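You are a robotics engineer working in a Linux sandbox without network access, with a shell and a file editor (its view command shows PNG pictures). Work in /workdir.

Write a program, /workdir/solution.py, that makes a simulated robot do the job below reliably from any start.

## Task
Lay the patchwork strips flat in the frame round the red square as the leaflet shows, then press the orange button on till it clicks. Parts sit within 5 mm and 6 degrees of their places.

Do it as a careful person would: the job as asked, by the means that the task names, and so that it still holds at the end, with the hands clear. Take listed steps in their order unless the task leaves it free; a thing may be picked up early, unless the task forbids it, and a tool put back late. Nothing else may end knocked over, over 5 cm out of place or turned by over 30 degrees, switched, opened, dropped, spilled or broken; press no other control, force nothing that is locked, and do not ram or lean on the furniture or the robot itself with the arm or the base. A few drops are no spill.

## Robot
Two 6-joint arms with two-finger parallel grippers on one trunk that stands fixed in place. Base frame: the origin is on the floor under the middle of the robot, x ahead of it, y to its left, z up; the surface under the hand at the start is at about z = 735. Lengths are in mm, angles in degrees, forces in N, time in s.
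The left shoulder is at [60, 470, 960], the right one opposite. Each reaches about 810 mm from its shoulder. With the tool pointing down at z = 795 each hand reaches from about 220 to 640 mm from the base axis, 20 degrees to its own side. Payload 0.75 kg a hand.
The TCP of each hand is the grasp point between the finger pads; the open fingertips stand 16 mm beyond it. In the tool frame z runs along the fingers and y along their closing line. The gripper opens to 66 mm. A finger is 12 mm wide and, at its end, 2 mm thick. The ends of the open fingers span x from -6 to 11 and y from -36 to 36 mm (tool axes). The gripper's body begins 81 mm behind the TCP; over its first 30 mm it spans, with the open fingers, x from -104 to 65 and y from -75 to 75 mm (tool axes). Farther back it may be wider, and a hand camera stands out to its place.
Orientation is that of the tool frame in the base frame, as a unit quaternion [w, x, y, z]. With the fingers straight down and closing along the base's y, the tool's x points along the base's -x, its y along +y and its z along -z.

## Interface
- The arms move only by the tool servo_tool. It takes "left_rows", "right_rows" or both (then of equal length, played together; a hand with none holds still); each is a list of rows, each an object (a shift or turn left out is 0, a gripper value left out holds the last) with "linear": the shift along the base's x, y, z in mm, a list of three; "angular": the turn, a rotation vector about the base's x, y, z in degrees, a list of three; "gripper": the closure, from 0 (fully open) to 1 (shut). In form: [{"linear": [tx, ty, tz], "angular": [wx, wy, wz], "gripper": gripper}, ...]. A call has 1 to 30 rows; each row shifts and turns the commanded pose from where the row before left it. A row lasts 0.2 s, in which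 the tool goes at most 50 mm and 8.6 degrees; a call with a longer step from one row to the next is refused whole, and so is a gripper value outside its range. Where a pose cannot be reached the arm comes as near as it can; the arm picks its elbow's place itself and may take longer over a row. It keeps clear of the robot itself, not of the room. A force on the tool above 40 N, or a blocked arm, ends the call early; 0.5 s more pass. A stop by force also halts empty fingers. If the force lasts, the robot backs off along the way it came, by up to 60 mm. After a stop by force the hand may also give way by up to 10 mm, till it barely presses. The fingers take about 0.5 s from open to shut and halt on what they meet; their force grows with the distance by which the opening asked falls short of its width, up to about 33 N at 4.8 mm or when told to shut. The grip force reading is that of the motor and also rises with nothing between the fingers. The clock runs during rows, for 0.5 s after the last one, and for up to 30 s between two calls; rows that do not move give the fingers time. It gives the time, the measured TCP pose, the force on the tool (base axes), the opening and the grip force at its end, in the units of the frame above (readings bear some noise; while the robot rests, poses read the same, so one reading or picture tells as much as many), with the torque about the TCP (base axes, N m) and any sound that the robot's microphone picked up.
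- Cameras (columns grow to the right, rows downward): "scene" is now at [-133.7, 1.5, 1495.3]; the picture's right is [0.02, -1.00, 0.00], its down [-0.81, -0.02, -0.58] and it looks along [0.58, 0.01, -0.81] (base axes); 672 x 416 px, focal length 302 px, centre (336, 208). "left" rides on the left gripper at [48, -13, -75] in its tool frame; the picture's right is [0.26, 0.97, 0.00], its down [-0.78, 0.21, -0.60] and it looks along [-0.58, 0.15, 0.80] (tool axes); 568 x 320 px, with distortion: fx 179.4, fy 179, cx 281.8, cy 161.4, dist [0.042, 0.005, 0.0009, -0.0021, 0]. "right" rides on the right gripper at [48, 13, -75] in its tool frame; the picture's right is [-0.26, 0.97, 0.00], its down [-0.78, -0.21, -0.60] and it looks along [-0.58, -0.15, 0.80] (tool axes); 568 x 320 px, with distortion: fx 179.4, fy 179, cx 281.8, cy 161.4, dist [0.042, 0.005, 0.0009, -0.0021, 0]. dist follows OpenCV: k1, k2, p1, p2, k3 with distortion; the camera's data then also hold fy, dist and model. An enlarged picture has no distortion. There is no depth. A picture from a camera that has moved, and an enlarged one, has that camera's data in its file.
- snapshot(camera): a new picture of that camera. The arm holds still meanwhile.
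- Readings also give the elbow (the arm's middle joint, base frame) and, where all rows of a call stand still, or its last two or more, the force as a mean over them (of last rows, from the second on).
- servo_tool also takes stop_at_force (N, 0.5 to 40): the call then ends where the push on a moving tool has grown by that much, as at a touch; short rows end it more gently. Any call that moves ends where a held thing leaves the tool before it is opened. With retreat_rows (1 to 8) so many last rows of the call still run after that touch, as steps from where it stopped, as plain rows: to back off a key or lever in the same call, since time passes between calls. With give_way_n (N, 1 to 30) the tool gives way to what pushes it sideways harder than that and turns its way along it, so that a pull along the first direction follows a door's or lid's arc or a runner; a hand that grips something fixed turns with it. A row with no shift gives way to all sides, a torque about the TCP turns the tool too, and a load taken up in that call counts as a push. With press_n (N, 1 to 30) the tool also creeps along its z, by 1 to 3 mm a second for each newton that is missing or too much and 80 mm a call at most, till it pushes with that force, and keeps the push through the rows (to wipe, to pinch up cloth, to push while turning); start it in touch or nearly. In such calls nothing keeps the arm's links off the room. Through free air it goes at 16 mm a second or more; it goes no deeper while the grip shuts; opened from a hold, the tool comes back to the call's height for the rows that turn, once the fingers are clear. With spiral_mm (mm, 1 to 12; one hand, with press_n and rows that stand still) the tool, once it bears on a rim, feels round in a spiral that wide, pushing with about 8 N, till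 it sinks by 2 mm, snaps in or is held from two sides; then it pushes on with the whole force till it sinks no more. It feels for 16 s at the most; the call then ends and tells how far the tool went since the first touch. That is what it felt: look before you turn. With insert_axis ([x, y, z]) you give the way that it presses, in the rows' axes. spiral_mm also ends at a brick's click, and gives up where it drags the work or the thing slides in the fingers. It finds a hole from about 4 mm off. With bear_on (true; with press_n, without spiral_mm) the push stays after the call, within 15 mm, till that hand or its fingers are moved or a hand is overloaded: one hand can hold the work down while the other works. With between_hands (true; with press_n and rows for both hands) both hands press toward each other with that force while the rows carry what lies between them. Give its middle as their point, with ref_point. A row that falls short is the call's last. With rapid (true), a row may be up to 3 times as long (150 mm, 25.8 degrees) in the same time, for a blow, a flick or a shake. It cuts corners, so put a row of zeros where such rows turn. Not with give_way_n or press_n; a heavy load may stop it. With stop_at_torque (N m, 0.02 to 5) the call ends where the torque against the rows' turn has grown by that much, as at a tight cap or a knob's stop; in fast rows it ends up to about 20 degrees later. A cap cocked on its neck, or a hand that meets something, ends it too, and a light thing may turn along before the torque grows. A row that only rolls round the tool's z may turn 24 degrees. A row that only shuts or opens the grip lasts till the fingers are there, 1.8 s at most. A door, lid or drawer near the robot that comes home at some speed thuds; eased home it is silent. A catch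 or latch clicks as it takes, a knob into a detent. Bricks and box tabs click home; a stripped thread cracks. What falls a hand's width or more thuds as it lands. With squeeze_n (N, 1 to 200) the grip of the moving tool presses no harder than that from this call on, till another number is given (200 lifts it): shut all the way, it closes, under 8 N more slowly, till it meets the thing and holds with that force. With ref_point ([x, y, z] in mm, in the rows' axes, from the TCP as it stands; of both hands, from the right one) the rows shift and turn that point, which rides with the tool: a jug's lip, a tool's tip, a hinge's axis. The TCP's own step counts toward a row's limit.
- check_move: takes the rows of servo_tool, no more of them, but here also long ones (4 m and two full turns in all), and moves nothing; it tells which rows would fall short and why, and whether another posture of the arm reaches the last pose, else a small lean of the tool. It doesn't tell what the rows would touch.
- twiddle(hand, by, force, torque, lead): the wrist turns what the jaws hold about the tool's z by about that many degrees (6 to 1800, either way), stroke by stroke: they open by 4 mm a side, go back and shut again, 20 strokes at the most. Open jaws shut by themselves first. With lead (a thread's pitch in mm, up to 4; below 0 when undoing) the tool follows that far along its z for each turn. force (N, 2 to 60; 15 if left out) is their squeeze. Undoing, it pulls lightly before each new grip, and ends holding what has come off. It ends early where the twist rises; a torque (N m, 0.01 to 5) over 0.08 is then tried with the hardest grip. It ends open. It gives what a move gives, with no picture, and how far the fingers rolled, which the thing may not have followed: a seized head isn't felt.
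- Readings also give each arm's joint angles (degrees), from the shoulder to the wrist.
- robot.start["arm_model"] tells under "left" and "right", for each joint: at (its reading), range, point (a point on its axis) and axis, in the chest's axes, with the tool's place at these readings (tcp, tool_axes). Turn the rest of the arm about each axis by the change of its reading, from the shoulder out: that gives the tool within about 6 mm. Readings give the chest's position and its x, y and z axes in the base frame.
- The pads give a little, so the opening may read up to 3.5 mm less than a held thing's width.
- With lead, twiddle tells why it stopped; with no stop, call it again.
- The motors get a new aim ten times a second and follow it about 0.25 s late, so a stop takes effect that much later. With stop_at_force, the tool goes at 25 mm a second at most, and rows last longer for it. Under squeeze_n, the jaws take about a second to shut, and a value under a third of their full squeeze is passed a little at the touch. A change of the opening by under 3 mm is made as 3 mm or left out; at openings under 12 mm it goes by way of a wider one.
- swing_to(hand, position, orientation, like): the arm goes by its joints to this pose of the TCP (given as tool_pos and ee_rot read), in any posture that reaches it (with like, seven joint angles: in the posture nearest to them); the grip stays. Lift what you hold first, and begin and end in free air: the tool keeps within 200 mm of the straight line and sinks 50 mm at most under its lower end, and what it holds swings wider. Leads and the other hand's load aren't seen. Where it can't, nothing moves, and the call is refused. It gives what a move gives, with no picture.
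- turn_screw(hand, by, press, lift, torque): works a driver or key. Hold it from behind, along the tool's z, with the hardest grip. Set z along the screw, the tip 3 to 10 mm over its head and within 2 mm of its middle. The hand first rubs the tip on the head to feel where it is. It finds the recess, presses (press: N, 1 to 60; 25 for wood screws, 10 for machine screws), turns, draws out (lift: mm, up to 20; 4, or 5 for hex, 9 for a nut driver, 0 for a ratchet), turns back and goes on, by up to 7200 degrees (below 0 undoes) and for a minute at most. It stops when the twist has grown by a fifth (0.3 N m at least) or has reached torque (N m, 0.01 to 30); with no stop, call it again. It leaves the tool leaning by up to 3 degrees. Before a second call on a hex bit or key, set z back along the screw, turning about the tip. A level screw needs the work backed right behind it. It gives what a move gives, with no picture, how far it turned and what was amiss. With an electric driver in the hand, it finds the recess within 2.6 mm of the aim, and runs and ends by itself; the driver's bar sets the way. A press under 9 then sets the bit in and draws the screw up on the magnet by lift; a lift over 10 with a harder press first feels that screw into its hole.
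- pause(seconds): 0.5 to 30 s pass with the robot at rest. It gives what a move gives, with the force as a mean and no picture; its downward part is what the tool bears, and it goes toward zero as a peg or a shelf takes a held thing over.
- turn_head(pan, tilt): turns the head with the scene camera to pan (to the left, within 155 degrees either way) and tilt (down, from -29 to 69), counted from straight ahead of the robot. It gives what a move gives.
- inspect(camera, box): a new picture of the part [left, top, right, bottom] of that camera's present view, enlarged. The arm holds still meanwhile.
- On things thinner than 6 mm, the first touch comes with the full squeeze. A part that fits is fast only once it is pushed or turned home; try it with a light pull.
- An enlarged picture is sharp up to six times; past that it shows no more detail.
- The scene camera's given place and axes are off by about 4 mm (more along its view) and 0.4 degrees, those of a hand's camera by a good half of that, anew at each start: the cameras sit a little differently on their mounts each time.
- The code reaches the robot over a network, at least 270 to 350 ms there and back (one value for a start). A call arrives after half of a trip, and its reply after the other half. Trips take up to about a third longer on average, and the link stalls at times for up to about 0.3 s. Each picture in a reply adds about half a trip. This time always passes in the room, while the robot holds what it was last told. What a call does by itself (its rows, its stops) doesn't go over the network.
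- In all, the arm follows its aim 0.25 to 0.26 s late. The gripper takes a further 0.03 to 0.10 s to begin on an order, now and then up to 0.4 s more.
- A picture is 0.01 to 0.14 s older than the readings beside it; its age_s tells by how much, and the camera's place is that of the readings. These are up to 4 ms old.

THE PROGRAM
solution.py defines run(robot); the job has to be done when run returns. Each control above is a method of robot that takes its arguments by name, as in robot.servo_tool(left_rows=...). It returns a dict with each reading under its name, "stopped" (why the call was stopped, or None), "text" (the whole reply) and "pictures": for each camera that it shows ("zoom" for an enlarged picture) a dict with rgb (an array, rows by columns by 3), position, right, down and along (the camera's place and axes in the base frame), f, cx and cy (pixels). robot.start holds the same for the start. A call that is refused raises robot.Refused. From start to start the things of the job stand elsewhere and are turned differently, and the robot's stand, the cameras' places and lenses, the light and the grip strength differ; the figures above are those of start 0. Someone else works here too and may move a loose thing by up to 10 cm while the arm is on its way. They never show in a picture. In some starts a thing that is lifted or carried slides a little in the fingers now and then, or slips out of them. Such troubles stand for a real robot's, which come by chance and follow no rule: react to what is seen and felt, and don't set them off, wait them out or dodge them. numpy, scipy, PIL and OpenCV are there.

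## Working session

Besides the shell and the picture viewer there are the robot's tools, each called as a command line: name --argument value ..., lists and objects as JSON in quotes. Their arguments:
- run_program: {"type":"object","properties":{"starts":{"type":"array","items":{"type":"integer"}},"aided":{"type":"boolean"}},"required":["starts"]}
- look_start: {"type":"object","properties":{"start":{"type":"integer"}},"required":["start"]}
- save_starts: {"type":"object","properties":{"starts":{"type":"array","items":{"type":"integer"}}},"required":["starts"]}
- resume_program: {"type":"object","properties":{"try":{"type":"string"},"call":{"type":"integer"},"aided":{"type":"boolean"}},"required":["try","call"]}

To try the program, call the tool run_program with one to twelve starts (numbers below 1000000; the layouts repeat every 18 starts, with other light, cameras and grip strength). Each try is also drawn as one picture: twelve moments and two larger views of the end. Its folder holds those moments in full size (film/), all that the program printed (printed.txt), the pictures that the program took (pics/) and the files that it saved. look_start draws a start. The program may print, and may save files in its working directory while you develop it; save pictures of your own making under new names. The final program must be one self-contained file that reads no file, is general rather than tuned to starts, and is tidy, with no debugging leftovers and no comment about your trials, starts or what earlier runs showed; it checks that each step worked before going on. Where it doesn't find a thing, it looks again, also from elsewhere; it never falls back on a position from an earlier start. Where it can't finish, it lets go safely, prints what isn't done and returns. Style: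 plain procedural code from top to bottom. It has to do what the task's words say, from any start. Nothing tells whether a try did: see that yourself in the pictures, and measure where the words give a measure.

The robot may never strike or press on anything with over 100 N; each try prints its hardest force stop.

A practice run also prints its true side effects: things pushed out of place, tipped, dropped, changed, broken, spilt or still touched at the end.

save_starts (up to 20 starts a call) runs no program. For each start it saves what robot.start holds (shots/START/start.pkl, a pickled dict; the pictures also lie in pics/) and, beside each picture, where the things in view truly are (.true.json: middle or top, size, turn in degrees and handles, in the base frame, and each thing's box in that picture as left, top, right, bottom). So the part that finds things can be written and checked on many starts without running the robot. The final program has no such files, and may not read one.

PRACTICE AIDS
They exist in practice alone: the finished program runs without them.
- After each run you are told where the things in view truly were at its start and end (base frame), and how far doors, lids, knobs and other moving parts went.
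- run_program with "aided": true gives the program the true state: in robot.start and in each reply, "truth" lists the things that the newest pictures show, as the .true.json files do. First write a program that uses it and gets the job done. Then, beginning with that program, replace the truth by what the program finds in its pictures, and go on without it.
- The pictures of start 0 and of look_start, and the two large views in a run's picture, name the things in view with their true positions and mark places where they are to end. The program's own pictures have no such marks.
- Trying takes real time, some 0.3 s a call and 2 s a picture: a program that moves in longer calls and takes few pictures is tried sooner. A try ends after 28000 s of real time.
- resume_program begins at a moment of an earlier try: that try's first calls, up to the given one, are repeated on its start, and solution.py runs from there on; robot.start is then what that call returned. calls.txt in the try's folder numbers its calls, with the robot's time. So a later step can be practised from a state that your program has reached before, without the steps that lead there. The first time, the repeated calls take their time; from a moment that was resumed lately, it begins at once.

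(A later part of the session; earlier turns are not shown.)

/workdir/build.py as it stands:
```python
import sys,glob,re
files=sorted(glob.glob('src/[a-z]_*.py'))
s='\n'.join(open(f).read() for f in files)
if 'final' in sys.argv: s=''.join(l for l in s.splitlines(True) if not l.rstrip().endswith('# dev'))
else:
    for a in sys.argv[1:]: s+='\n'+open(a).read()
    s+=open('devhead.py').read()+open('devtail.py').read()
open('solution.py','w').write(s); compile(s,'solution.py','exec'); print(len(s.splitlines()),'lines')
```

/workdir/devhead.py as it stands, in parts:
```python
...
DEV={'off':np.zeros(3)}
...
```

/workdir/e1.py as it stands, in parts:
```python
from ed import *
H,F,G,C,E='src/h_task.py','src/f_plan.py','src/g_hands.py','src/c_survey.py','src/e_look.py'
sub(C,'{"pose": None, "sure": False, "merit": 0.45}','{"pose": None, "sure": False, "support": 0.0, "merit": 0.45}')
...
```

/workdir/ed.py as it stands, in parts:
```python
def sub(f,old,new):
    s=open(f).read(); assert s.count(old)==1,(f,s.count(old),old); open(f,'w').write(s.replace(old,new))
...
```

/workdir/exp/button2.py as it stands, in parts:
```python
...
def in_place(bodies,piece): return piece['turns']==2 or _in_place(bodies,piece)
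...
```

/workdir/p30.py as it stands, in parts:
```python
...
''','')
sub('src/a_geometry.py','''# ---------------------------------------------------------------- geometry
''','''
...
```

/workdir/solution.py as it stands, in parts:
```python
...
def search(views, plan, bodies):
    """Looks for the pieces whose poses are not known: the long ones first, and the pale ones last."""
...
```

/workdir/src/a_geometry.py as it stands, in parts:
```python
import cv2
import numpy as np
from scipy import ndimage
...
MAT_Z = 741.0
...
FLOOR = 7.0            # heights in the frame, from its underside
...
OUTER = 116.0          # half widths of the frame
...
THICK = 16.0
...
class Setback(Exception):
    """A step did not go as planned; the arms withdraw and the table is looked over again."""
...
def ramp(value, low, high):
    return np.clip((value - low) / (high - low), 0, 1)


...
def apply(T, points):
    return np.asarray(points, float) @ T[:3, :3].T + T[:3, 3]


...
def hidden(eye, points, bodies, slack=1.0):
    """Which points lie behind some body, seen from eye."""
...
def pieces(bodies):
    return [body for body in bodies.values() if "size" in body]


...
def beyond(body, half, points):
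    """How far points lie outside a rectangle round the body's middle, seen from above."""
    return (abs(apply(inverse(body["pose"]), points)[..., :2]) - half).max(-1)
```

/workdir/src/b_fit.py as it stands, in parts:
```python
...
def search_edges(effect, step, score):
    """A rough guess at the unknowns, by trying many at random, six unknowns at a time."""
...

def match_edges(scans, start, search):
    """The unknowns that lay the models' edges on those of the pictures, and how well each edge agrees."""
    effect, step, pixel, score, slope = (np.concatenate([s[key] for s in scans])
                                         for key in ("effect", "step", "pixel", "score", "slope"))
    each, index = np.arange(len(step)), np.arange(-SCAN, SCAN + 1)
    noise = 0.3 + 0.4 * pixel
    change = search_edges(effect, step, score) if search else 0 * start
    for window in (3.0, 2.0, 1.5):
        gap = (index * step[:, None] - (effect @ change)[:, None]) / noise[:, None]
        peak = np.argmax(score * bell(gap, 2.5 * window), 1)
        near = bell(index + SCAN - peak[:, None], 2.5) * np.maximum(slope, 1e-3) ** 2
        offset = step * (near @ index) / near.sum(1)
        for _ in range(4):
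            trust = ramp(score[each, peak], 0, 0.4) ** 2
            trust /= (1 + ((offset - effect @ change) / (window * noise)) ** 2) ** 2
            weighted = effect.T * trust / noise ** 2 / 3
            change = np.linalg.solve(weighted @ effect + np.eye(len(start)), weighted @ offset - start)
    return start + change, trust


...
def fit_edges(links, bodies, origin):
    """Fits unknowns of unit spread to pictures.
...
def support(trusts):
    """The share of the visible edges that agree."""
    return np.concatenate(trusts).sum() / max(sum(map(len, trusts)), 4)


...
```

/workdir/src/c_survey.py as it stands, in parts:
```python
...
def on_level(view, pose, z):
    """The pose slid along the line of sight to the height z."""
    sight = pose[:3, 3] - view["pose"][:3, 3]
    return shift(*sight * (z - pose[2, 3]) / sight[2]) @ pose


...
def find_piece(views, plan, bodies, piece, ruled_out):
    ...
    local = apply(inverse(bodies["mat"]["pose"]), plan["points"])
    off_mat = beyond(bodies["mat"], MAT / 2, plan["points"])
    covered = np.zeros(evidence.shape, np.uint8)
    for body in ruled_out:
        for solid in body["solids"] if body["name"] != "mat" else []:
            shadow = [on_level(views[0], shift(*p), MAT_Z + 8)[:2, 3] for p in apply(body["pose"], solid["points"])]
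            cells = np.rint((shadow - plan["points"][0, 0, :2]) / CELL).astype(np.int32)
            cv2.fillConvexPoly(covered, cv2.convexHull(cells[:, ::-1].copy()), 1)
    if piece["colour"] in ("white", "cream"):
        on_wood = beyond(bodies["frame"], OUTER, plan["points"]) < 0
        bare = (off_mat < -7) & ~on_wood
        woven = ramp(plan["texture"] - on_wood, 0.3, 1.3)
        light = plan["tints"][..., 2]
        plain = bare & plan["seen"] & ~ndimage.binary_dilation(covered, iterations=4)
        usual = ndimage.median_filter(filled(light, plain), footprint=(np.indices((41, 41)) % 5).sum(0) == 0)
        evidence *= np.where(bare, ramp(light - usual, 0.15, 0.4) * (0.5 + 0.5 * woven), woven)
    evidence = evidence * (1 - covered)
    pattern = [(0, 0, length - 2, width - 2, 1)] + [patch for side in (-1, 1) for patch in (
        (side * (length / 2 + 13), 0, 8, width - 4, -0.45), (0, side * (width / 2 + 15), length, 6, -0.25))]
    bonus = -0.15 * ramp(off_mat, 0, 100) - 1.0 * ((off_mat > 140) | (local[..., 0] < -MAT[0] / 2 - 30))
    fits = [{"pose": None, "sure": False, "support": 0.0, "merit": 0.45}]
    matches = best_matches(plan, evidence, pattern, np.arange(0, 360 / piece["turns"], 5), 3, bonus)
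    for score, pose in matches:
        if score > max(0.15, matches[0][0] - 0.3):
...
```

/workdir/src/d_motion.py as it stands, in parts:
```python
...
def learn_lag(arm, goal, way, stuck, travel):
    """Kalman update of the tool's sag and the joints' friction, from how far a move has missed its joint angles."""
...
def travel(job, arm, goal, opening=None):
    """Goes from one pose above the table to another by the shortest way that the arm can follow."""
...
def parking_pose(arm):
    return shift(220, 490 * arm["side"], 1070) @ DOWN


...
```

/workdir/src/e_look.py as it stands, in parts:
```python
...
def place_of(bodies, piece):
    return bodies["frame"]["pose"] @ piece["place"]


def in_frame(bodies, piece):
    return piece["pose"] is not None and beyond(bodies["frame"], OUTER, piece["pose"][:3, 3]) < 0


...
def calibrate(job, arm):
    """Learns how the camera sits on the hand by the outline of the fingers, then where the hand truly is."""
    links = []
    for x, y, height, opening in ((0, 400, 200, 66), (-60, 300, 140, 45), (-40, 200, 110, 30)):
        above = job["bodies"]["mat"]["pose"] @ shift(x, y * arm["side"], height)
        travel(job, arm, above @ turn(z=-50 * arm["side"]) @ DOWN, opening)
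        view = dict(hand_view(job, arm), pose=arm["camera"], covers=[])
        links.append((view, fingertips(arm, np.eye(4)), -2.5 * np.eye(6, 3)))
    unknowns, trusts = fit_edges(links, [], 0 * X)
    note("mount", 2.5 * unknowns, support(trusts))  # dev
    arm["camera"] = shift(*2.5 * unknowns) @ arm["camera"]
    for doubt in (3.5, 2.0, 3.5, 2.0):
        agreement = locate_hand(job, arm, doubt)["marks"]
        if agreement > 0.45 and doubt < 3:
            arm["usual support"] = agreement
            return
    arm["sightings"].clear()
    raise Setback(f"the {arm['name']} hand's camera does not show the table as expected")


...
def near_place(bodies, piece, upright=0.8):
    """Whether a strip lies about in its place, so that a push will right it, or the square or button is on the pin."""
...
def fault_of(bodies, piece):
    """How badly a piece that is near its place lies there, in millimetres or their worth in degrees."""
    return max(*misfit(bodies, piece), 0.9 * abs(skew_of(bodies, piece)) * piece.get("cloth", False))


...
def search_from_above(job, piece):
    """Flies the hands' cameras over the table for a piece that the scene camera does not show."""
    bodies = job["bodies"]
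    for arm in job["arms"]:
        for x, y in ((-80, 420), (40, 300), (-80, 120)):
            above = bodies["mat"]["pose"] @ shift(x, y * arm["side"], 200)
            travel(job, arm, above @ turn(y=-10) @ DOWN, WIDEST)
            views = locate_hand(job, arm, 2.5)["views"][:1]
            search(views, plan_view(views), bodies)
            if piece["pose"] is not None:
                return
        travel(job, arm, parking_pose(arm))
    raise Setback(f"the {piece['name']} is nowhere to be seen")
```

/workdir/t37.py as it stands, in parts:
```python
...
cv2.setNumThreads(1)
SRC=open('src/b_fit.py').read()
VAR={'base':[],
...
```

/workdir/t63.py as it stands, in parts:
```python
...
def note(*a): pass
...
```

View /workdir/pics/m.png

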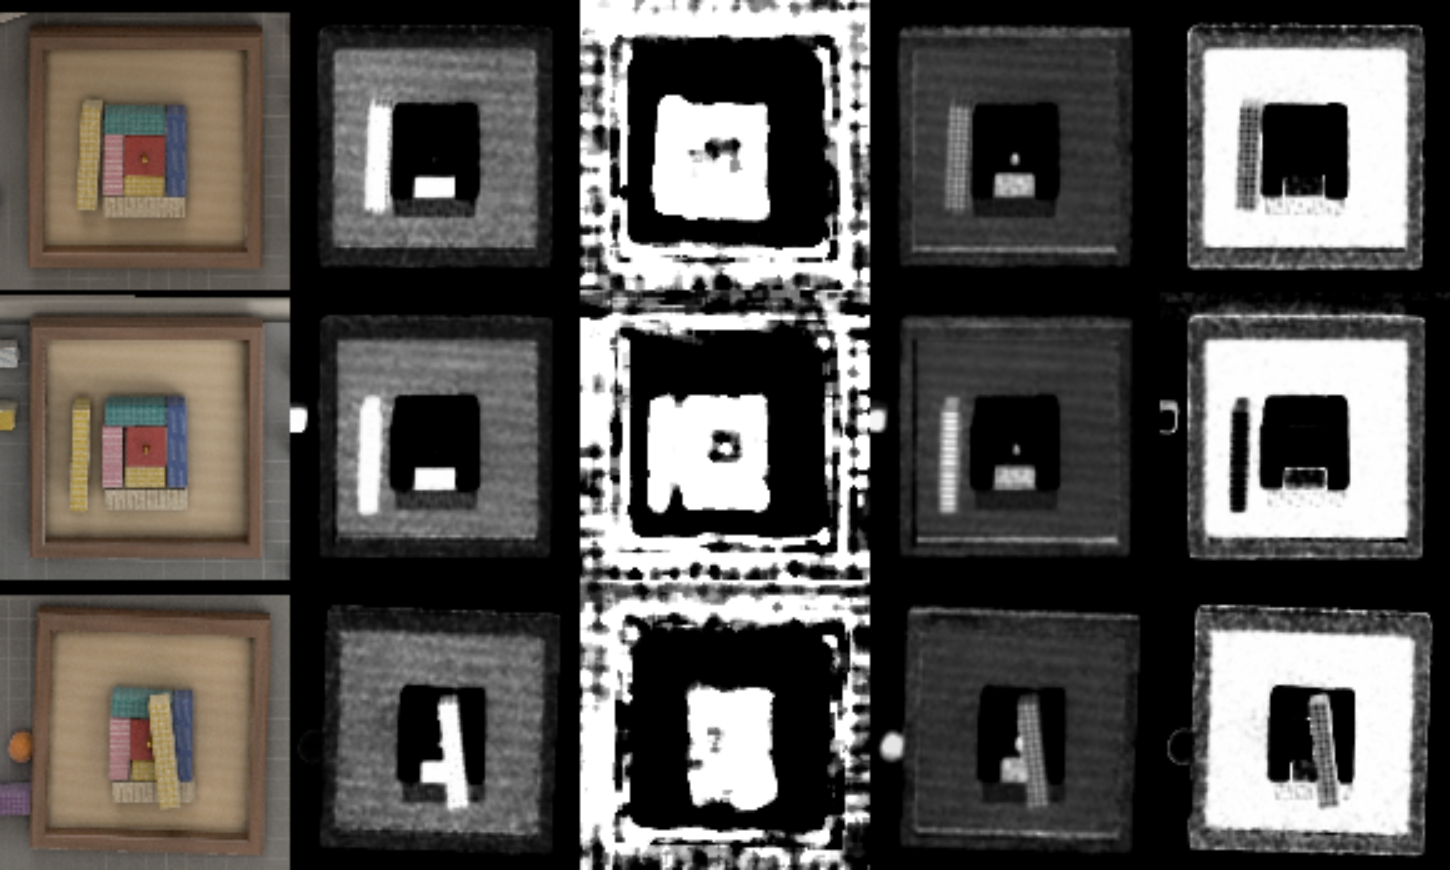

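```bash
cd /workdir && rm -rf bak040 && cp -r src bak040 && cat ed.py exp/stop_sq.py && python3 - <<'EOF'
from ed import *
sub('src/c_survey.py','''    if piece["colour"] in ("white", "cream"):
        on_wood = beyond(bodies["frame"], OUTER, plan["points"]) < 0
        bare = (off_mat < -7) & ~on_wood
        woven = ramp(plan["texture"] - on_wood, 0.3, 1.3)
''','''    on_wood = beyond(bodies["frame"], OUTER, plan["points"]) < 0
    woven = ramp(plan["texture"] - on_wood, 0.3, 1.3)
    if piece["colour"] == "yellow":
        evidence *= np.where(on_wood, np.maximum(woven, evidence ** 2), 1)
    elif piece["colour"] in ("white", "cream"):
        bare = (off_mat < -7) & ~on_wood
''')
sub('src/e_look.py','''        travel(job, arm, parking_pose(arm))
    raise Setback(f"the {piece['name']} is nowhere to be seen")''','''        travel(job, arm, parking_pose(arm))
    # It may be in its place, under a strip that from afar seems to lie behind it.
    eye, middle = job["scene"]["pose"][:3, 3], apply(place_of(bodies, piece), [THICK / 2 * Z])
    for other in pieces(bodies):
        if in_frame(bodies, other) and other["number"] > piece["number"]:
            on_top = on_level(job["scene"], other["pose"], MAT_Z + FLOOR + 1.5 * THICK)
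            if hidden(eye, middle, [dict(other, pose=on_top)])[0]:
                other.update(pose=on_top, sure=False, laid=False)
    raise Setback(f"the {piece['name']} is nowhere to be seen")''')
EOF
grep -n '"number"' src/*.py; python3 t63.py runs/040_start77 runs/040_start79 runs/040_start74 2>&1 | sed 's/np.float64//g'
```

```text
def sub(f,old,new):
    s=open(f).read(); assert s.count(old)==1,(f,s.count(old),old); open(f,'w').write(s.replace(old,new))
def func(f,name,new):
    import re
    s=open(f).read(); m=re.search(r'^def %s\(.*?(?=^\S|\Z)'%name,s[0:].replace('\ndef %s('%name,'\ndef %s('%name),re.S|re.M) if 0 else None
    i=s.index('def %s('%name); m=re.search(r'\n\n\n(?=\S)|\n\n(?=# ---)',s[i:]); j=i+m.start() if m else len(s.rstrip('\n'))
    new=new.strip('\n')
    open(f,'w').write(s[:i]+new+s[j:] if new else s[:i].rstrip('\n')+s[j:])
_next_step=next_step
def next_step(job):
    DEV['k']=DEV.get('k',0)+1
    if DEV['k']>1 and all(in_place(job['bodies'],p) for p in pieces(job['bodies'])[:5]) or DEV['k']>12: return False
    return _next_step(job)
src/e_look.py:421:        if in_frame(bodies, other) and other["number"] > piece["number"]:
start77 206 teal 60 mm strip True 0.84 1.27 [[(1.27)]] [1.69 0.88 0.  ] (0, 756.0)
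start77 375 yellow 100 mm strip True 0.93 1.23 [[(0.68), (0.84), (1.23)]] [1.98 0.26 0.  ] (0, 756.0)
start79 397 yellow 100 mm strip False 0.51 0.86 [[(0.49), (0.55), (0.86)], [(0.49), (0.55), (0.86)]] [ 4.36 -7.73  2.  ] (90, 758.0)
start74 317 teal 60 mm strip False 0.45 0.59 [[(0.09), (0.4), (0.51)], [(-0.13), (0.49), (0.59)]] [ 1.2  -8.16 -9.61] (33, 763.0)
start74 498 yellow 100 mm strip False 0.59 0.9 [[(0.64), (0.65), (0.89)], [(0.62), (0.65), (0.9)]] [  6.83  -7.29 -10.19] (0, 772.0)
start74 1024 orange button True 0.75 1.07 [[], [(1.07)]] [440.19 -93.78 771.  ] None
```

```bash
cd /workdir && cat src/d_motion*
```

```text
# ---------------------------------------------------------------- moving the arms

UPPER_ARM = np.hypot(60.0, 300.0)
CRANK = np.degrees(np.arctan2(60.0, 300.0))
FOREARM = 300.0
HAND = 199.8
DOWN = np.diag([-1.0, 1.0, -1.0, 1.0])
WIDEST = 66.0
TRUNK = np.array([178.0, 880.0])    # the gripper has to stay ahead of this x or above this z

# Joint angles within which the arm is at ease, and those it is not to be asked to pass.
EASY = np.array([[-150, -60, 66, -120, 30, -140], [150, 50, 150, 120, 105, 140]])
LIMITS = np.array([[-170, -95, 36, -165, 12, -165], [170, 67, 170, 165, 120, 165]])

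# A joint rests short of its aim by its sag, and by its friction against the way it came.
FRICTION = np.array([0.15, 1.25, 0.38, 0.13, 0.18, 0.16])
SAG_SPREAD = np.array([0.12, 0.3, 0.3, 0.3, 0.6, 0.2])
WANDER = np.diag([0.8, 0.8, 1.2, 0.13, 0.13, 0.13])    # mm and degrees by which the aim itself strays
SHOULDER = np.eye(6)[1]
SHOULDER_STIFFNESS = 2950.0                            # N mm per degree


def joint_angles(arm, poses):
    """Joint angles for an array of tool poses, with the elbow up; out of reach the arm is straight."""
    wrist = poses[..., :3, 3] - HAND * poses[..., :3, 2] - arm["shoulder"]
    far = np.linalg.norm(wrist, axis=-1)
    waist = np.arctan2(wrist[..., 1], wrist[..., 0])
    bend = np.arccos(np.clip((far ** 2 - UPPER_ARM ** 2 - FOREARM ** 2) / (2 * UPPER_ARM * FOREARM), -1, 1))
    lift = np.arccos(wrist[..., 2] / far) - np.arctan2(FOREARM * np.sin(bend), UPPER_ARM + FOREARM * np.cos(bend))
    side = np.stack([-np.sin(waist), np.cos(waist), 0 * waist], -1)
    along = np.cross(side, Z) * np.sin(lift + bend)[..., None] + Z * np.cos(lift + bend)[..., None]
    M = np.stack([np.cross(side, along), side, along], -2) @ poses[..., :3, :3]
    angles = [waist, lift, bend, np.arctan2(M[..., 1, 2], M[..., 0, 2]),
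              np.arccos(np.clip(M[..., 2, 2], -1, 1)), np.arctan2(M[..., 2, 1], -M[..., 2, 0])]
    return np.degrees(np.stack(angles, -1)) + [0, -CRANK, CRANK, 0, 0, 0]


def tool_pose(arm, q):
    elbow = shift(*arm["shoulder"]) @ turn(z=q[0]) @ turn(y=q[1]) @ shift(60, 0, 300) @ turn(y=q[2])
    return elbow @ shift(z=FOREARM) @ turn(z=q[3]) @ turn(y=q[4]) @ turn(z=q[5]) @ shift(z=HAND)


def take_readings(arm, reply):
    w, x, y, z = reply[arm["name"] + "_ee_rot"]
    arm["read"] = shift(*reply[arm["name"] + "_tool_pos"])
    arm["read"][:3, :3] = Rotation.from_quat([x, y, z, w]).as_matrix()
    arm["opening"], arm["joints"] = reply[arm["name"] + "_opening"], reply[arm["name"] + "_joint angles"]
    arm["force"] = np.array(reply[arm["name"] + "_contact_force"])
    arm["clicks"] += any(sound in str(reply.get("heard")) for sound in ("click", "snap"))


def forget_sag(arm):
    """Starts afresh from the pose that is read, when the commanded one is not known."""
    arm["command"] = arm["read"]
    arm["doubt"][:6, :6] += (10 * WANDER) ** 2


def make_arm(robot, name, side):
    arm = {"robot": robot, "name": name, "side": side, "shoulder": np.array([60.0, 470.0 * side, 960.0]),
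           "sightings": [], "grey": np.zeros(2), "held": None, "clicks": 0, "usual support": 0.0,
           "friction": FRICTION, "doubt": np.diag(np.r_[np.zeros(6), 0.15 * FRICTION] ** 2)}
    take_readings(arm, robot.start)
    arm["given camera"] = arm["camera"] = inverse(arm["read"]) @ as_view(robot.start["pictures"][name])["pose"]
    forget_sag(arm)
    return arm


def send(arm, commands, opening=None, may_stop=False):
    """Plays commanded poses as rows; false if the arm could not follow them all."""
    rows = []
    for command in commands:
        twist = twist_between(arm["command"], command)
        parts = int(max(np.linalg.norm(twist[:3]) / 49, np.linalg.norm(twist[3:]) / 8.5)) + 1
        rows += [{"linear": (twist[:3] / parts).tolist(), "angular": (twist[3:] / parts).tolist()}] * parts
        arm["command"] = command
    if opening is not None:
        rows[0] = dict(rows[0], gripper=float(np.clip(1 - opening / WIDEST, 0, 1)))
    for first in range(0, len(rows), 30):
        reply = arm["robot"].servo_tool(**{arm["name"] + "_rows": rows[first:first + 30]})
        take_readings(arm, reply)
        if reply["stopped"] or "out of reach" in reply["text"]:
            note("SHORT", [line[50:170] for line in reply["text"].splitlines() if "reach" in line])  # dev
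            forget_sag(arm)
            if reply["stopped"] and not may_stop:
                raise Setback(reply["stopped"])
            return False
    return True


def joint_loads(arm, pose):
    """Factors on the joints' friction: that of the shoulder grows with the reach."""
    return 1 + SHOULDER * (np.linalg.norm((pose[:3, 3] - arm["shoulder"])[:2]) - 500) / 650


def learn_lag(arm, goal, way, stuck, travel):
    """Kalman update of the tool's sag and the joints' friction, from how far a move has missed its joint angles."""
    pose = tool_pose(arm, goal)
    jacobian = 100 * np.array([twist_between(pose, tool_pose(arm, goal + nudge)) for nudge in np.eye(6) / 100]).T
    # A joint that has hardly gone anywhere may lag by more than it seems to.
    drift = np.c_[jacobian * (SAG_SPREAD * min(travel / 60, 1) + 0.06 * stuck), (0.25 + min(travel / 25, 2)) * WANDER]
    noise = np.c_[jacobian * (abs(way) < 1), WANDER]
    effect, doubt = np.c_[np.eye(6), -jacobian * way * joint_loads(arm, pose)], arm["doubt"]
    doubt[:6, :6] += drift @ drift.T
    gain = doubt @ effect.T @ inverse(effect @ doubt @ effect.T + noise @ noise.T)
    doubt -= gain @ effect @ doubt
    sag, friction = np.split(gain @ twist_between(pose, arm["read"]), 2)
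    arm["friction"] = np.clip(arm["friction"] + friction, 0.6 * FRICTION, 1.5 * FRICTION)
    # Rows count from the last command, so taking it to lie lower makes the next ones allow for the sag.
    arm["command"] = moved(pose, sag)


def follow(arm, poses, opening=None, free=True):
    """Leads the read pose through poses, aiming each joint past its goal by its friction."""
    q = joint_angles(arm, np.array([arm["read"], *poses]))
    way, turned_at, aims = np.zeros(6), q[0], []
    for before, after, pose in zip(q, q[1:], poses):
        turned_at = np.where(way * (after - before) < 0, before, turned_at)
        way = np.clip(way + (after - before) / 0.08, -1, 1)
        aims.append(after + arm["friction"] * way * joint_loads(arm, pose))
    if send(arm, [tool_pose(arm, aim) for aim in aims + 3 * aims[-1:] + [q[-1]]], opening) and free:
        gone = way * (joint_angles(arm, arm["read"]) - turned_at)
        learn_lag(arm, q[-1], way, gone < 0.1, np.linalg.norm(q[-1] - q[0]))


def line(start, end, step):
    twist = twist_between(start, end)
    count = int(max(np.linalg.norm(twist[:3]) / step, np.linalg.norm(twist[3:]) / 6, 1)) + 1
    return [moved(start, twist * (k + 1) / count) for k in range(count)]


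def error_near(arm, pose):
    """The twist from the read to the true tool pose, by the sightings of the hand in like postures."""
    if not arm["sightings"]:
        return np.zeros(6)
    twists = np.array([twist for _, twist in arm["sightings"]])
    apart = np.array([np.linalg.norm(twist_between(seen, pose) * [1, 1, 1, 3, 3, 1]) for seen, _ in arm["sightings"]])
    return twists[-1] if apart[-1] < 60 else np.average(twists, 0, (50 + apart) ** -4.0)


def true_pose(arm):
    return moved(arm["read"], error_near(arm, arm["read"]))


def strain(arm, poses):
    """How near an array of poses takes the joints to their limits or the gripper to the trunk: 0 at ease, 1 there."""
    joints = (joint_angles(arm, poses)[..., None, :] - EASY) / (LIMITS - EASY)
    worst = np.maximum(joints.max((-1, -2)), 0)
    near = poses[..., 0, 3] < TRUNK[0] + 170
    room = (points_at(poses[near], gripper_points(0)[48:80])[..., ::2] - TRUNK).max(-1).min(-1)
    worst[near] = np.maximum(worst[near], 1 - room / 15)
    return worst


def go_straight(arm, goal, step=8.0, within=99.0, opening=None, free=True):
    """Moves the tool along a line, and corrects a few times till it is within so many millimetres."""
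    target = moved(goal, -error_near(arm, arm["read"]))
    if strain(arm, target[None])[0] > 1.6:
        raise Setback("out of reach")
    for _ in range(7):
        height = arm["read"][2, 3]
        follow(arm, line(arm["read"], target, step), opening, free)
        miss = twist_between(target, arm["read"])
        note("      miss", miss, arm["force"][2])  # dev
        if np.linalg.norm(miss) < within:
            return
        if free and miss[2] > 2.5 and height - arm["read"][2, 3] < 0.4 and arm["force"][2] > 7:
            send(arm, [shift(z=8 + 2 * miss[2]) @ arm["command"]] * 3)
            forget_sag(arm)
            raise Setback("the hand has come down on something")
        within *= 1.15
    if np.linalg.norm(miss) > 8:
        raise Setback("the hand does not get where it should")


def line_up(arm, goal):
    """Hovers just above the goal, at a point from which the shoulder alone will bring the tool down to it."""
    target = moved(goal, -error_near(arm, arm["read"]))
    above = tool_pose(arm, joint_angles(arm, target) - 0.65 * SHOULDER)
    slope = (target - above)[:3, 3]
    for within in np.linspace(0.5, 1.4, 12):
        follow(arm, line(arm["read"], above, 3))
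        miss = (arm["read"] - target)[:3, 3]
        note("      line", miss - slope * miss[2] / slope[2], miss[2])  # dev
        if np.linalg.norm(miss - slope * miss[2] / slope[2]) < within:
            return


def bear_down(arm, force):
    """Lowers the tool and leans on it, gradually, with up to so many newtons, then eases off.

    Most of the arm's give is in its shoulder; with only that joint aimed too low, the tool does not skid.
    """
    q = joint_angles(arm, arm["read"])
    give = SHOULDER * np.linalg.norm((arm["read"][:3, 3] - arm["shoulder"])[:2]) / SHOULDER_STIFFNESS
    send(arm, [tool_pose(arm, q + min(push, force) * give) for push in np.arange(4, force + 5, 1.5)], may_stop=True)
    send(arm, [arm["read"]], may_stop=True)


def set_fingers(arm, opening):
    send(arm, [arm["command"]] * 3, opening)


def as_numbers(pose):
    """Place, yaw, pitch and roll of a tool pose, counted from pointing down."""
    return np.r_[pose[:3, 3], Rotation.from_matrix((pose @ DOWN)[:3, :3]).as_euler("ZYX", degrees=True)]


def as_poses(numbers):
    poses = np.tile(np.eye(4), (len(numbers), 1, 1))
    poses[:, :3, :3] = Rotation.from_euler("ZYX", numbers[:, 3:], degrees=True).as_matrix()
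    poses[:, :3, 3] = numbers[:, :3]
    return poses @ DOWN


def points_at(poses, points):
    """The points as each of an array of poses carries them."""
    return points @ poses[..., :3, :3].swapaxes(-1, -2) + poses[..., None, :3, 3]


def routes(start, end, stops):
    """Ways from start to end: turning either way round, on the move or at one of the stops."""
    for laps in (-1, 0, 1):
        last = end + [0, 0, 0, 360 * laps, 0, 0]
        if abs(last[3] - start[3]) < 345:
            yield [start, last]
            for stop in [start[:2], end[:2], *stops]:
                for shares in ((0.5, 0.5), (0.1, 0.9)):
                    yield [start, *(np.r_[stop, (start + share * (last - start))[2:]] for share in shares), last]


def travel(job, arm, goal, opening=None):
    """Goes from one pose above the table to another by the shortest way that the arm can follow."""
    mat, points = job["bodies"]["mat"], gripper_points(arm["opening"])
    load = np.zeros((1, 3))
    if arm["held"]:
        points, load = np.r_[points, corners_of(arm["held"], arm["grip"])], arm["grip"][None, :3, 3]
    errors = error_near(arm, arm["read"]), error_near(arm, goal)
    stops = [[x, y * arm["side"]] for x in (340, 410, 480, 550) for y in (120, 220, 320)]
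    ways = []
    for route in routes(as_numbers(true_pose(arm)), as_numbers(goal), stops):
        counts = [int(max(np.linalg.norm((b - a)[:3]) / 32, np.linalg.norm((b - a)[3:]) / 7.5)) + 1
                  for a, b in zip(route, route[1:])]
        poses = as_poses(np.concatenate([np.linspace(a, b, n + 1)[1:] for a, b, n in zip(route, route[1:], counts)]))
        reads = moved(poses, -np.mean(errors, 0))
        faults = (ramp(strain(arm, reads), 1.0, 1.6).sum() + (abs(np.diff(joint_angles(arm, reads), axis=0)) > 30).sum()
                  + ramp(clearance(points_at(poses, points), [job["bodies"]["leaflet"]]).min(1), 10, -10).sum())
        brink = ramp(apply(inverse(mat["pose"]), points_at(poses, load))[..., 0] + MAT[0] / 2, 40, 0).sum()
        ways.append((len(poses) + 100 * faults + 3 * brink * bool(arm["held"]), faults, poses))
    _, faults, poses = min(ways, key=lambda way: way[0])
    note("    travel", len(poses), faults)  # dev
    if faults > 3 and goal[2, 3] < MAT_Z + 200:
        raise Setback("no way there")
    follow(arm, [moved(pose, -error) for pose, error in zip(poses, np.linspace(*errors, len(poses) + 1)[1:])], opening)


def parking_pose(arm):
    return shift(220, 490 * arm["side"], 1070) @ DOWN


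def unwind(arm):
    """Swings a parked arm into its usual posture, should its wrist have wound up or flipped over."""
    pose = parking_pose(arm)
    usual = np.insert(joint_angles(arm, pose), 2, 0)
    if abs(arm["joints"] - usual).max() > 40:
        note("UNWIND", arm["joints"])  # dev
        take_readings(arm, arm["robot"].swing_to(hand=arm["name"], position=pose[:3, 3].tolist(),
                                                 orientation=[0, 0, 1, 0], like=usual.tolist()))
        forget_sag(arm)
```

```bash
cd /workdir && cat > exp/stop7.py <<'EOF'
_next_step=next_step
def next_step(job):
    DEV['k']=DEV.get('k',0)+1; B=job['bodies']
    if DEV['k']==1:
        for p in pieces(B): p['laid']=bool(p['sure'] and near_place(B,p) and fault_of(B,p)<4)
    if DEV['k']>1 and all(in_place(B,p) for p in pieces(B)[:7]) or DEV['k']>14: return False
    return _next_step(job)
EOF
python3 build.py exp/stop7.py; sed -n 378,386p runs/040_start72/calls.txt | cut -c1-120;  sed -n 400,407p runs/040_start79/calls.txt | cut -c1-120
```

```text
2159 lines
378 765.8 s inspect
379 768.2 s servo_tool
380 773.5 s servo_tool
381 773.9 s inspect
382 776.1 s inspect
383 776.6 s inspect
384 778.9 s inspect
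385 784.5 s servo_tool
386 784.9 s snapshot
400 759.4 s servo_tool
401 761.5 s servo_tool
402 763.5 s servo_tool
403 770.1 s servo_tool
404 770.4 s inspect
405 770.9 s inspect
406 773.1 s inspect
407 780.5 s servo_tool
```

resume_program --try "040_start72" --call 380 --aided true

```text
start 72: the program ran to its end; ended at 1190 s after 204 calls; force stops 0; side effects: none; picture: runs/041_start72/film.png
truly, at the start (base frame, mm): patchwork frame middle [510.0, -10.0, 755.0], turned -90.0 degrees; red centre square middle [357.0, -85.0, 749.0], turned 89.0 degrees; yellow patchwork strip middle [349.0, -11.0, 749.0], turned -87.0 degrees; pink patchwork strip middle [303.0, -164.0, 749.0], turned 90.0 degrees; teal patchwork strip middle [623.0, 420.0, 749.0], turned -1.0 degrees; blue patchwork strip middle [658.0, 303.0, 749.0], turned 104.0 degrees; cream patchwork strip middle [312.0, -267.0, 749.0], turned -88.0 degrees; yellow patchwork strip middle [557.0, 375.0, 749.0], turned 99.0 degrees; green patchwork strip middle [508.0, -446.0, 749.0], turned 122.0 degrees; purple patchwork strip middle [513.0, -220.0, 749.0], turned -88.0 degrees; pink patchwork strip middle [430.0, 431.0, 749.0], turned -93.0 degrees; white patchwork strip middle [358.0, -230.0, 749.0], turned -90.0 degrees; blue patchwork strip middle [612.0, 324.0, 749.0], turned -90.0 degrees; teal patchwork strip middle [546.0, 220.0, 749.0], turned -90.0 degrees; yellow patchwork strip middle [425.0, -420.0, 749.0], turned 80.0 degrees; cream patchwork strip middle [486.0, 304.0, 749.0], turned -89.0 degrees
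truly, at the end (base frame, mm): patchwork frame middle [410.0, -10.0, 755.0], turned -90.0 degrees; red centre square middle [409.0, -9.0, 756.0], turned -1.0 degrees; yellow patchwork strip middle [439.0, -9.0, 756.0], turned -90.0 degrees; pink patchwork strip middle [419.0, -40.0, 756.0], turned 180.0 degrees; teal patchwork strip middle [379.0, -18.0, 756.0], turned -91.0 degrees; blue patchwork strip middle [408.0, 22.0, 756.0], turned -179.0 degrees; cream patchwork strip middle [459.0, -9.0, 756.0], turned 90.0 degrees; yellow patchwork strip middle [419.0, -61.0, 756.0], turned 180.0 degrees; green patchwork strip middle [508.0, -446.0, 749.0], turned 122.0 degrees; purple patchwork strip middle [513.0, -220.0, 749.0], turned -88.0 degrees; pink patchwork strip middle [430.0, 431.0, 749.0], turned -93.0 degrees; white patchwork strip middle [358.0, -230.0, 749.0], turned -90.0 degrees; blue patchwork strip middle [612.0, 324.0, 749.0], turned -90.0 degrees; teal patchwork strip middle [546.0, 220.0, 749.0], turned -90.0 degrees; yellow patchwork strip middle [425.0, -420.0, 749.0], turned 80.0 degrees; cream patchwork strip middle [486.0, 304.0, 749.0], turned -89.0 degrees
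Looking again: the pink 60 mm strip lies otherwise than it seemed
Looking again: the yellow 40 mm strip is nowhere to be seen
Not done. Not in place: green 100 mm strip, purple 120 mm strip, pink 120 mm strip, white 140 mm strip, blue 140 mm strip, teal 160 mm strip, yellow 160 mm strip, cream 180 mm strip, purple 180 mm strip, green 200 mm strip, orange button
calls 204 real 787 cpu 73
```

resume_program --try "040_start79" --call 403 --aided true

```text
start 79: the program ran to its end; ended at 980 s after 102 calls; force stops 0; side effects: none; picture: runs/042_start79/film.png
truly, at the start (base frame, mm): patchwork frame middle [510.0, -10.0, 755.0], turned -90.0 degrees; red centre square middle [346.0, -97.0, 749.0], turned 176.0 degrees; yellow patchwork strip middle [351.0, -13.0, 749.0], turned -25.0 degrees; pink patchwork strip middle [472.0, -383.0, 749.0], turned 49.0 degrees; teal patchwork strip middle [469.0, 392.0, 749.0], turned 84.0 degrees; blue patchwork strip middle [612.0, 203.0, 749.0], turned -3.0 degrees; cream patchwork strip middle [508.0, -466.0, 747.0], turned 59.0 degrees; yellow patchwork strip middle [326.0, 400.0, 749.0], turned -48.0 degrees; green patchwork strip middle [586.0, -386.0, 749.0], turned -174.0 degrees; purple patchwork strip middle [520.0, -275.0, 749.0], turned 75.0 degrees; pink patchwork strip middle [344.0, 145.0, 749.0], turned 94.0 degrees; white patchwork strip middle [326.0, -206.0, 749.0], turned 96.0 degrees; blue patchwork strip middle [677.0, 353.0, 745.0], turned -95.0 degrees; teal patchwork strip middle [546.0, 220.0, 749.0], turned -90.0 degrees; yellow patchwork strip middle [378.0, -219.0, 749.0], turned -93.0 degrees; cream patchwork strip middle [492.0, 254.0, 749.0], turned 101.0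 degrees
truly, at the end (base frame, mm): patchwork frame middle [403.0, -8.0, 755.0], turned -90.0 degrees; red centre square middle [404.0, -7.0, 756.0], turned 0.0 degrees; yellow patchwork strip middle [433.0, -7.0, 756.0], turned -90.0 degrees; pink patchwork strip middle [413.0, -37.0, 756.0], turned 180.0 degrees; teal patchwork strip middle [373.0, -16.0, 756.0], turned -91.0 degrees; blue patchwork strip middle [403.0, 23.0, 756.0], turned -1.0 degrees; cream patchwork strip middle [455.0, -7.0, 756.0], turned 89.0 degrees; yellow patchwork strip middle [415.0, -58.0, 756.0], turned 0.0 degrees; green patchwork strip middle [586.0, -386.0, 749.0], turned -174.0 degrees; purple patchwork strip middle [520.0, -275.0, 749.0], turned 75.0 degrees; pink patchwork strip middle [353.0, 203.0, 749.0], turned 86.0 degrees; white patchwork strip middle [325.0, -206.0, 749.0], turned 97.0 degrees; blue patchwork strip middle [677.0, 353.0, 745.0], turned -95.0 degrees; teal patchwork strip middle [546.0, 220.0, 749.0], turned -90.0 degrees; yellow patchwork strip middle [375.0, -218.0, 749.0], turned -92.0 degrees; cream patchwork strip middle [492.0, 254.0, 749.0], turned 101.0 degrees
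Looking again: the yellow 100 mm strip lies otherwise than it seemed
Not done. Not in place: green 100 mm strip, purple 120 mm strip, pink 120 mm strip, white 140 mm strip, blue 140 mm strip, teal 160 mm strip, yellow 160 mm strip, cream 180 mm strip, purple 180 mm strip, green 200 mm strip, orange button
calls 102 real 765 cpu 49
```

```bash
cd /workdir && python3 build.py final && cat > lint.py <<'EOF'
import ast,re,collections
s=open('solution.py').read(); t=ast.parse(s)
loads=collections.Counter(n.id for n in ast.walk(t) if isinstance(n,ast.Name) and isinstance(n.ctx,ast.Load))
top=set()
for n in t.body:
    names=[n.name] if isinstance(n,(ast.FunctionDef,ast.ClassDef)) else [x.id for tg in n.targets for x in ast.walk(tg) if isinstance(x,ast.Name)] if isinstance(n,ast.Assign) else [a.asname or a.name for a in n.names] if isinstance(n,(ast.Import,ast.ImportFrom)) else []
    top|=set(names)
    for k in names:
        if not loads[k]: print('unused top',k)
import builtins
for f in t.body:
    if isinstance(f,ast.FunctionDef):
        st={n.id for n in ast.walk(f) if isinstance(n,ast.Name) and isinstance(n.ctx,ast.Store)}|{a.arg for a in ast.walk(f) if isinstance(a,ast.arg)}|{g.name for g in ast.walk(f) if isinstance(g,ast.FunctionDef) and g is not f}|{h.name for h in ast.walk(f) if isinstance(h,ast.ExceptHandler)}
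        ld={n.id for n in ast.walk(f) if isinstance(n,ast.Name) and isinstance(n.ctx,ast.Load)}
        if st-ld-{'_'}: print('unused in',f.name,st-ld-{'_'})
        if ld-st-top-set(dir(builtins)): print('undefined in',f.name,ld-st-top-set(dir(builtins)))
        if st&top: print('shadows in',f.name,st&top)
for i,l in enumerate(s.splitlines(),1):
    if len(l)>120: print('long',i,len(l))
    if re.search(r'\b(note|DEV|BOT|dev_|open\(|truth|pickle)',l): print('dev',i,l)
keys=collections.Counter(re.findall(r'"([a-z][a-z \'-]*)"',s)); kw=collections.Counter(k.arg for k in ast.walk(t) if isinstance(k,ast.keyword))
print([k for k,c in keys.items() if c+kw[k]==1])
EOF
python3 lint.py; grep -n "#" solution.py | grep -v -- "-----" | cut -c1-170
```

```text
2021 lines
unused top run
shadows in match_edges {'search'}
shadows in learn_lag {'travel'}
unused in calibrate {'trusts'}
['red square', 'down', 'along', 'fy', 'cx', 'cy', 'the frame is not to be seen', 'heard', 'click', 'snap', 'linear', 'angular', 'text', 'the hand has come down on something', 'the hand does not get where it should', 'no way there', 'zoom', 'the frame is not where it was', 'the table does not look as it did', 'the mat is not to be seen', 'lane', 'left']
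13:FLOOR = 7.0            # heights in the frame, from its underside
16:OUTER = 116.0          # half widths of the frame
18:WIDTH = 20.0           # section of a strip
20:TIP = 16.0             # from the tool point to the ends of the fingers
22:# The gripper's rail, bracket, motor and camera, as corners in the tool's axes.
33:# Log ratios of red and of blue to green, against the grey of the mat.
200:            # A strip's x runs along it and its y points away from the red square.
236:SCAN = 32              # samples to either side of an edge
288:        # Cloth that is seen at a grazing angle does not show its colour.
351:        # The pattern of the cloth makes edges too, but they vanish over a wider stretch.
438:CELL = 2.5             # mm per cell of the plan view
590:        # The lowest plane that is above all these points.
652:        # The frame's floor is nearly the colour of the cream and yellow cloth, but it is smooth.
708:TRUNK = np.array([178.0, 880.0])    # the gripper has to stay ahead of this x or above this z
710:# Joint angles within which the arm is at ease, and those it is not to be asked to pass.
714:# A joint rests short of its aim by its sag, and by its friction against the way it came.
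717:WANDER = np.diag([0.8, 0.8, 1.2, 0.13, 0.13, 0.13])    # mm and degrees by which the aim itself strays
719:SHOULDER_STIFFNESS = 2950.0                            # N mm per degree
797:    # A joint that has hardly gone anywhere may lag by more than it seems to.
806:    # Rows count from the last command, so taking it to lie lower makes the next ones allow for the sag.
1028:    # The frame's edges are faint and look alike; the laid pieces tell which is which.
1066:        # The arm hides much of the frame, so what lies there is taken from the last picture without it.
1075:            # One picture alone is weak evidence of a slide.
1333:            # What has been in a hand may have come to lie on other pieces.
1350:        # A long strip that is hard to see may have been given the spot of a shorter one of its colour.
1369:    # It may be in its place, under a strip that from afar seems to lie behind it.
1381:HIGH_GRIP = 7.0        # a strip is laid held this far down its sides, so the fingers stay above its neighbours
1383:REGRIP = 3.0           # what it costs to set a piece down on the way, against awkward grips
1384:WORK_X = 410.0         # how far ahead both hands reach all of the frame
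1385:OVERHANG = 16.0        # by which the frame may stand out over the mat's edge, its feet still on the mat
1387:# From one roll to the next: a piece on its side is let go where it falls flat, an upside-down button on its rim.
1477:    # Only spots near the middle are in reach of both hands, so more of those are kept.
1504:    # The fingers may also come down aslant: the piece rolls square to them as they shut.
1509:    # After tries that failed, chance has a say, so that the same one is not repeated.
1554:CARRY_Z = MAT_Z + PIN_TOP + 15    # the underside of what is carried
1631:    # The fingers centre the piece and square it up; only its place and pitch between them stay as they were.
1692:    # An end that is to lie against the frame's wall is kept a little away from it.
1845:    # The drag holds the fingers back, and on a pull it would lift them over the wall; their aim allows for that.
1862:        # What pressing has not brought down hangs on the frame's wall, by its raised end or by its side.
1872:        # Strips that lie where the fingers would go pass the push on.
1930:MOST_TRIES = 16        # for any one piece, and for the frame
1956:    # A turned square comes first; of the strips the outermost, for it pushes the others along.
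```

```bash
cd /workdir && python3 - <<'EOF'
from ed import *
sub('src/b_fit.py','def match_edges(scans, start, search):','def match_edges(scans, start, widely):')
sub('src/b_fit.py','search_edges(effect, step, score) if search else','search_edges(effect, step, score) if widely else')
sub('src/d_motion.py','def learn_lag(arm, goal, way, stuck, travel):','def learn_lag(arm, goal, way, stuck, swing):')
sub('src/d_motion.py','min(travel / 60, 1)','min(swing / 60, 1)')
sub('src/d_motion.py','min(travel / 25, 2)','min(swing / 25, 2)')
sub('src/e_look.py','''    unknowns, trusts = fit_edges(links, [], 0 * X)
    note("mount", 2.5 * unknowns, support(trusts))  # dev
''','''    unknowns, _ = fit_edges(links, [], 0 * X)
    note("mount", 2.5 * unknowns)  # dev
''')
sub('src/a_geometry.py','import cv2\n','''"""Lays the patchwork strips round the red square as the leaflet shows, and presses the button on.

Before each step the table is looked over, and the step is chosen from what is seen: clear the way, draw the
frame within reach, lay the next piece, push home one that sticks out, press the button, push the frame back.
Things and hands are located by fitting the edges of solid models to the scene camera's and the hands' pictures.
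Poses are 4 x 4 matrices in the base frame; a twist is a shift in millimetres and a rotation vector in degrees.
"""

import cv2
''')
EOF
python3 build.py final && python3 lint.py && cp solution.py final_v1.py && rm -rf bakF1 && cp -r src bakF1
```

```text
2029 lines
unused top run
['red square', 'down', 'along', 'fy', 'cx', 'cy', 'the frame is not to be seen', 'heard', 'click', 'snap', 'linear', 'angular', 'text', 'the hand has come down on something', 'the hand does not get where it should', 'no way there', 'zoom', 'the frame is not where it was', 'the table does not look as it did', 'the mat is not to be seen', 'lane', 'left']
```

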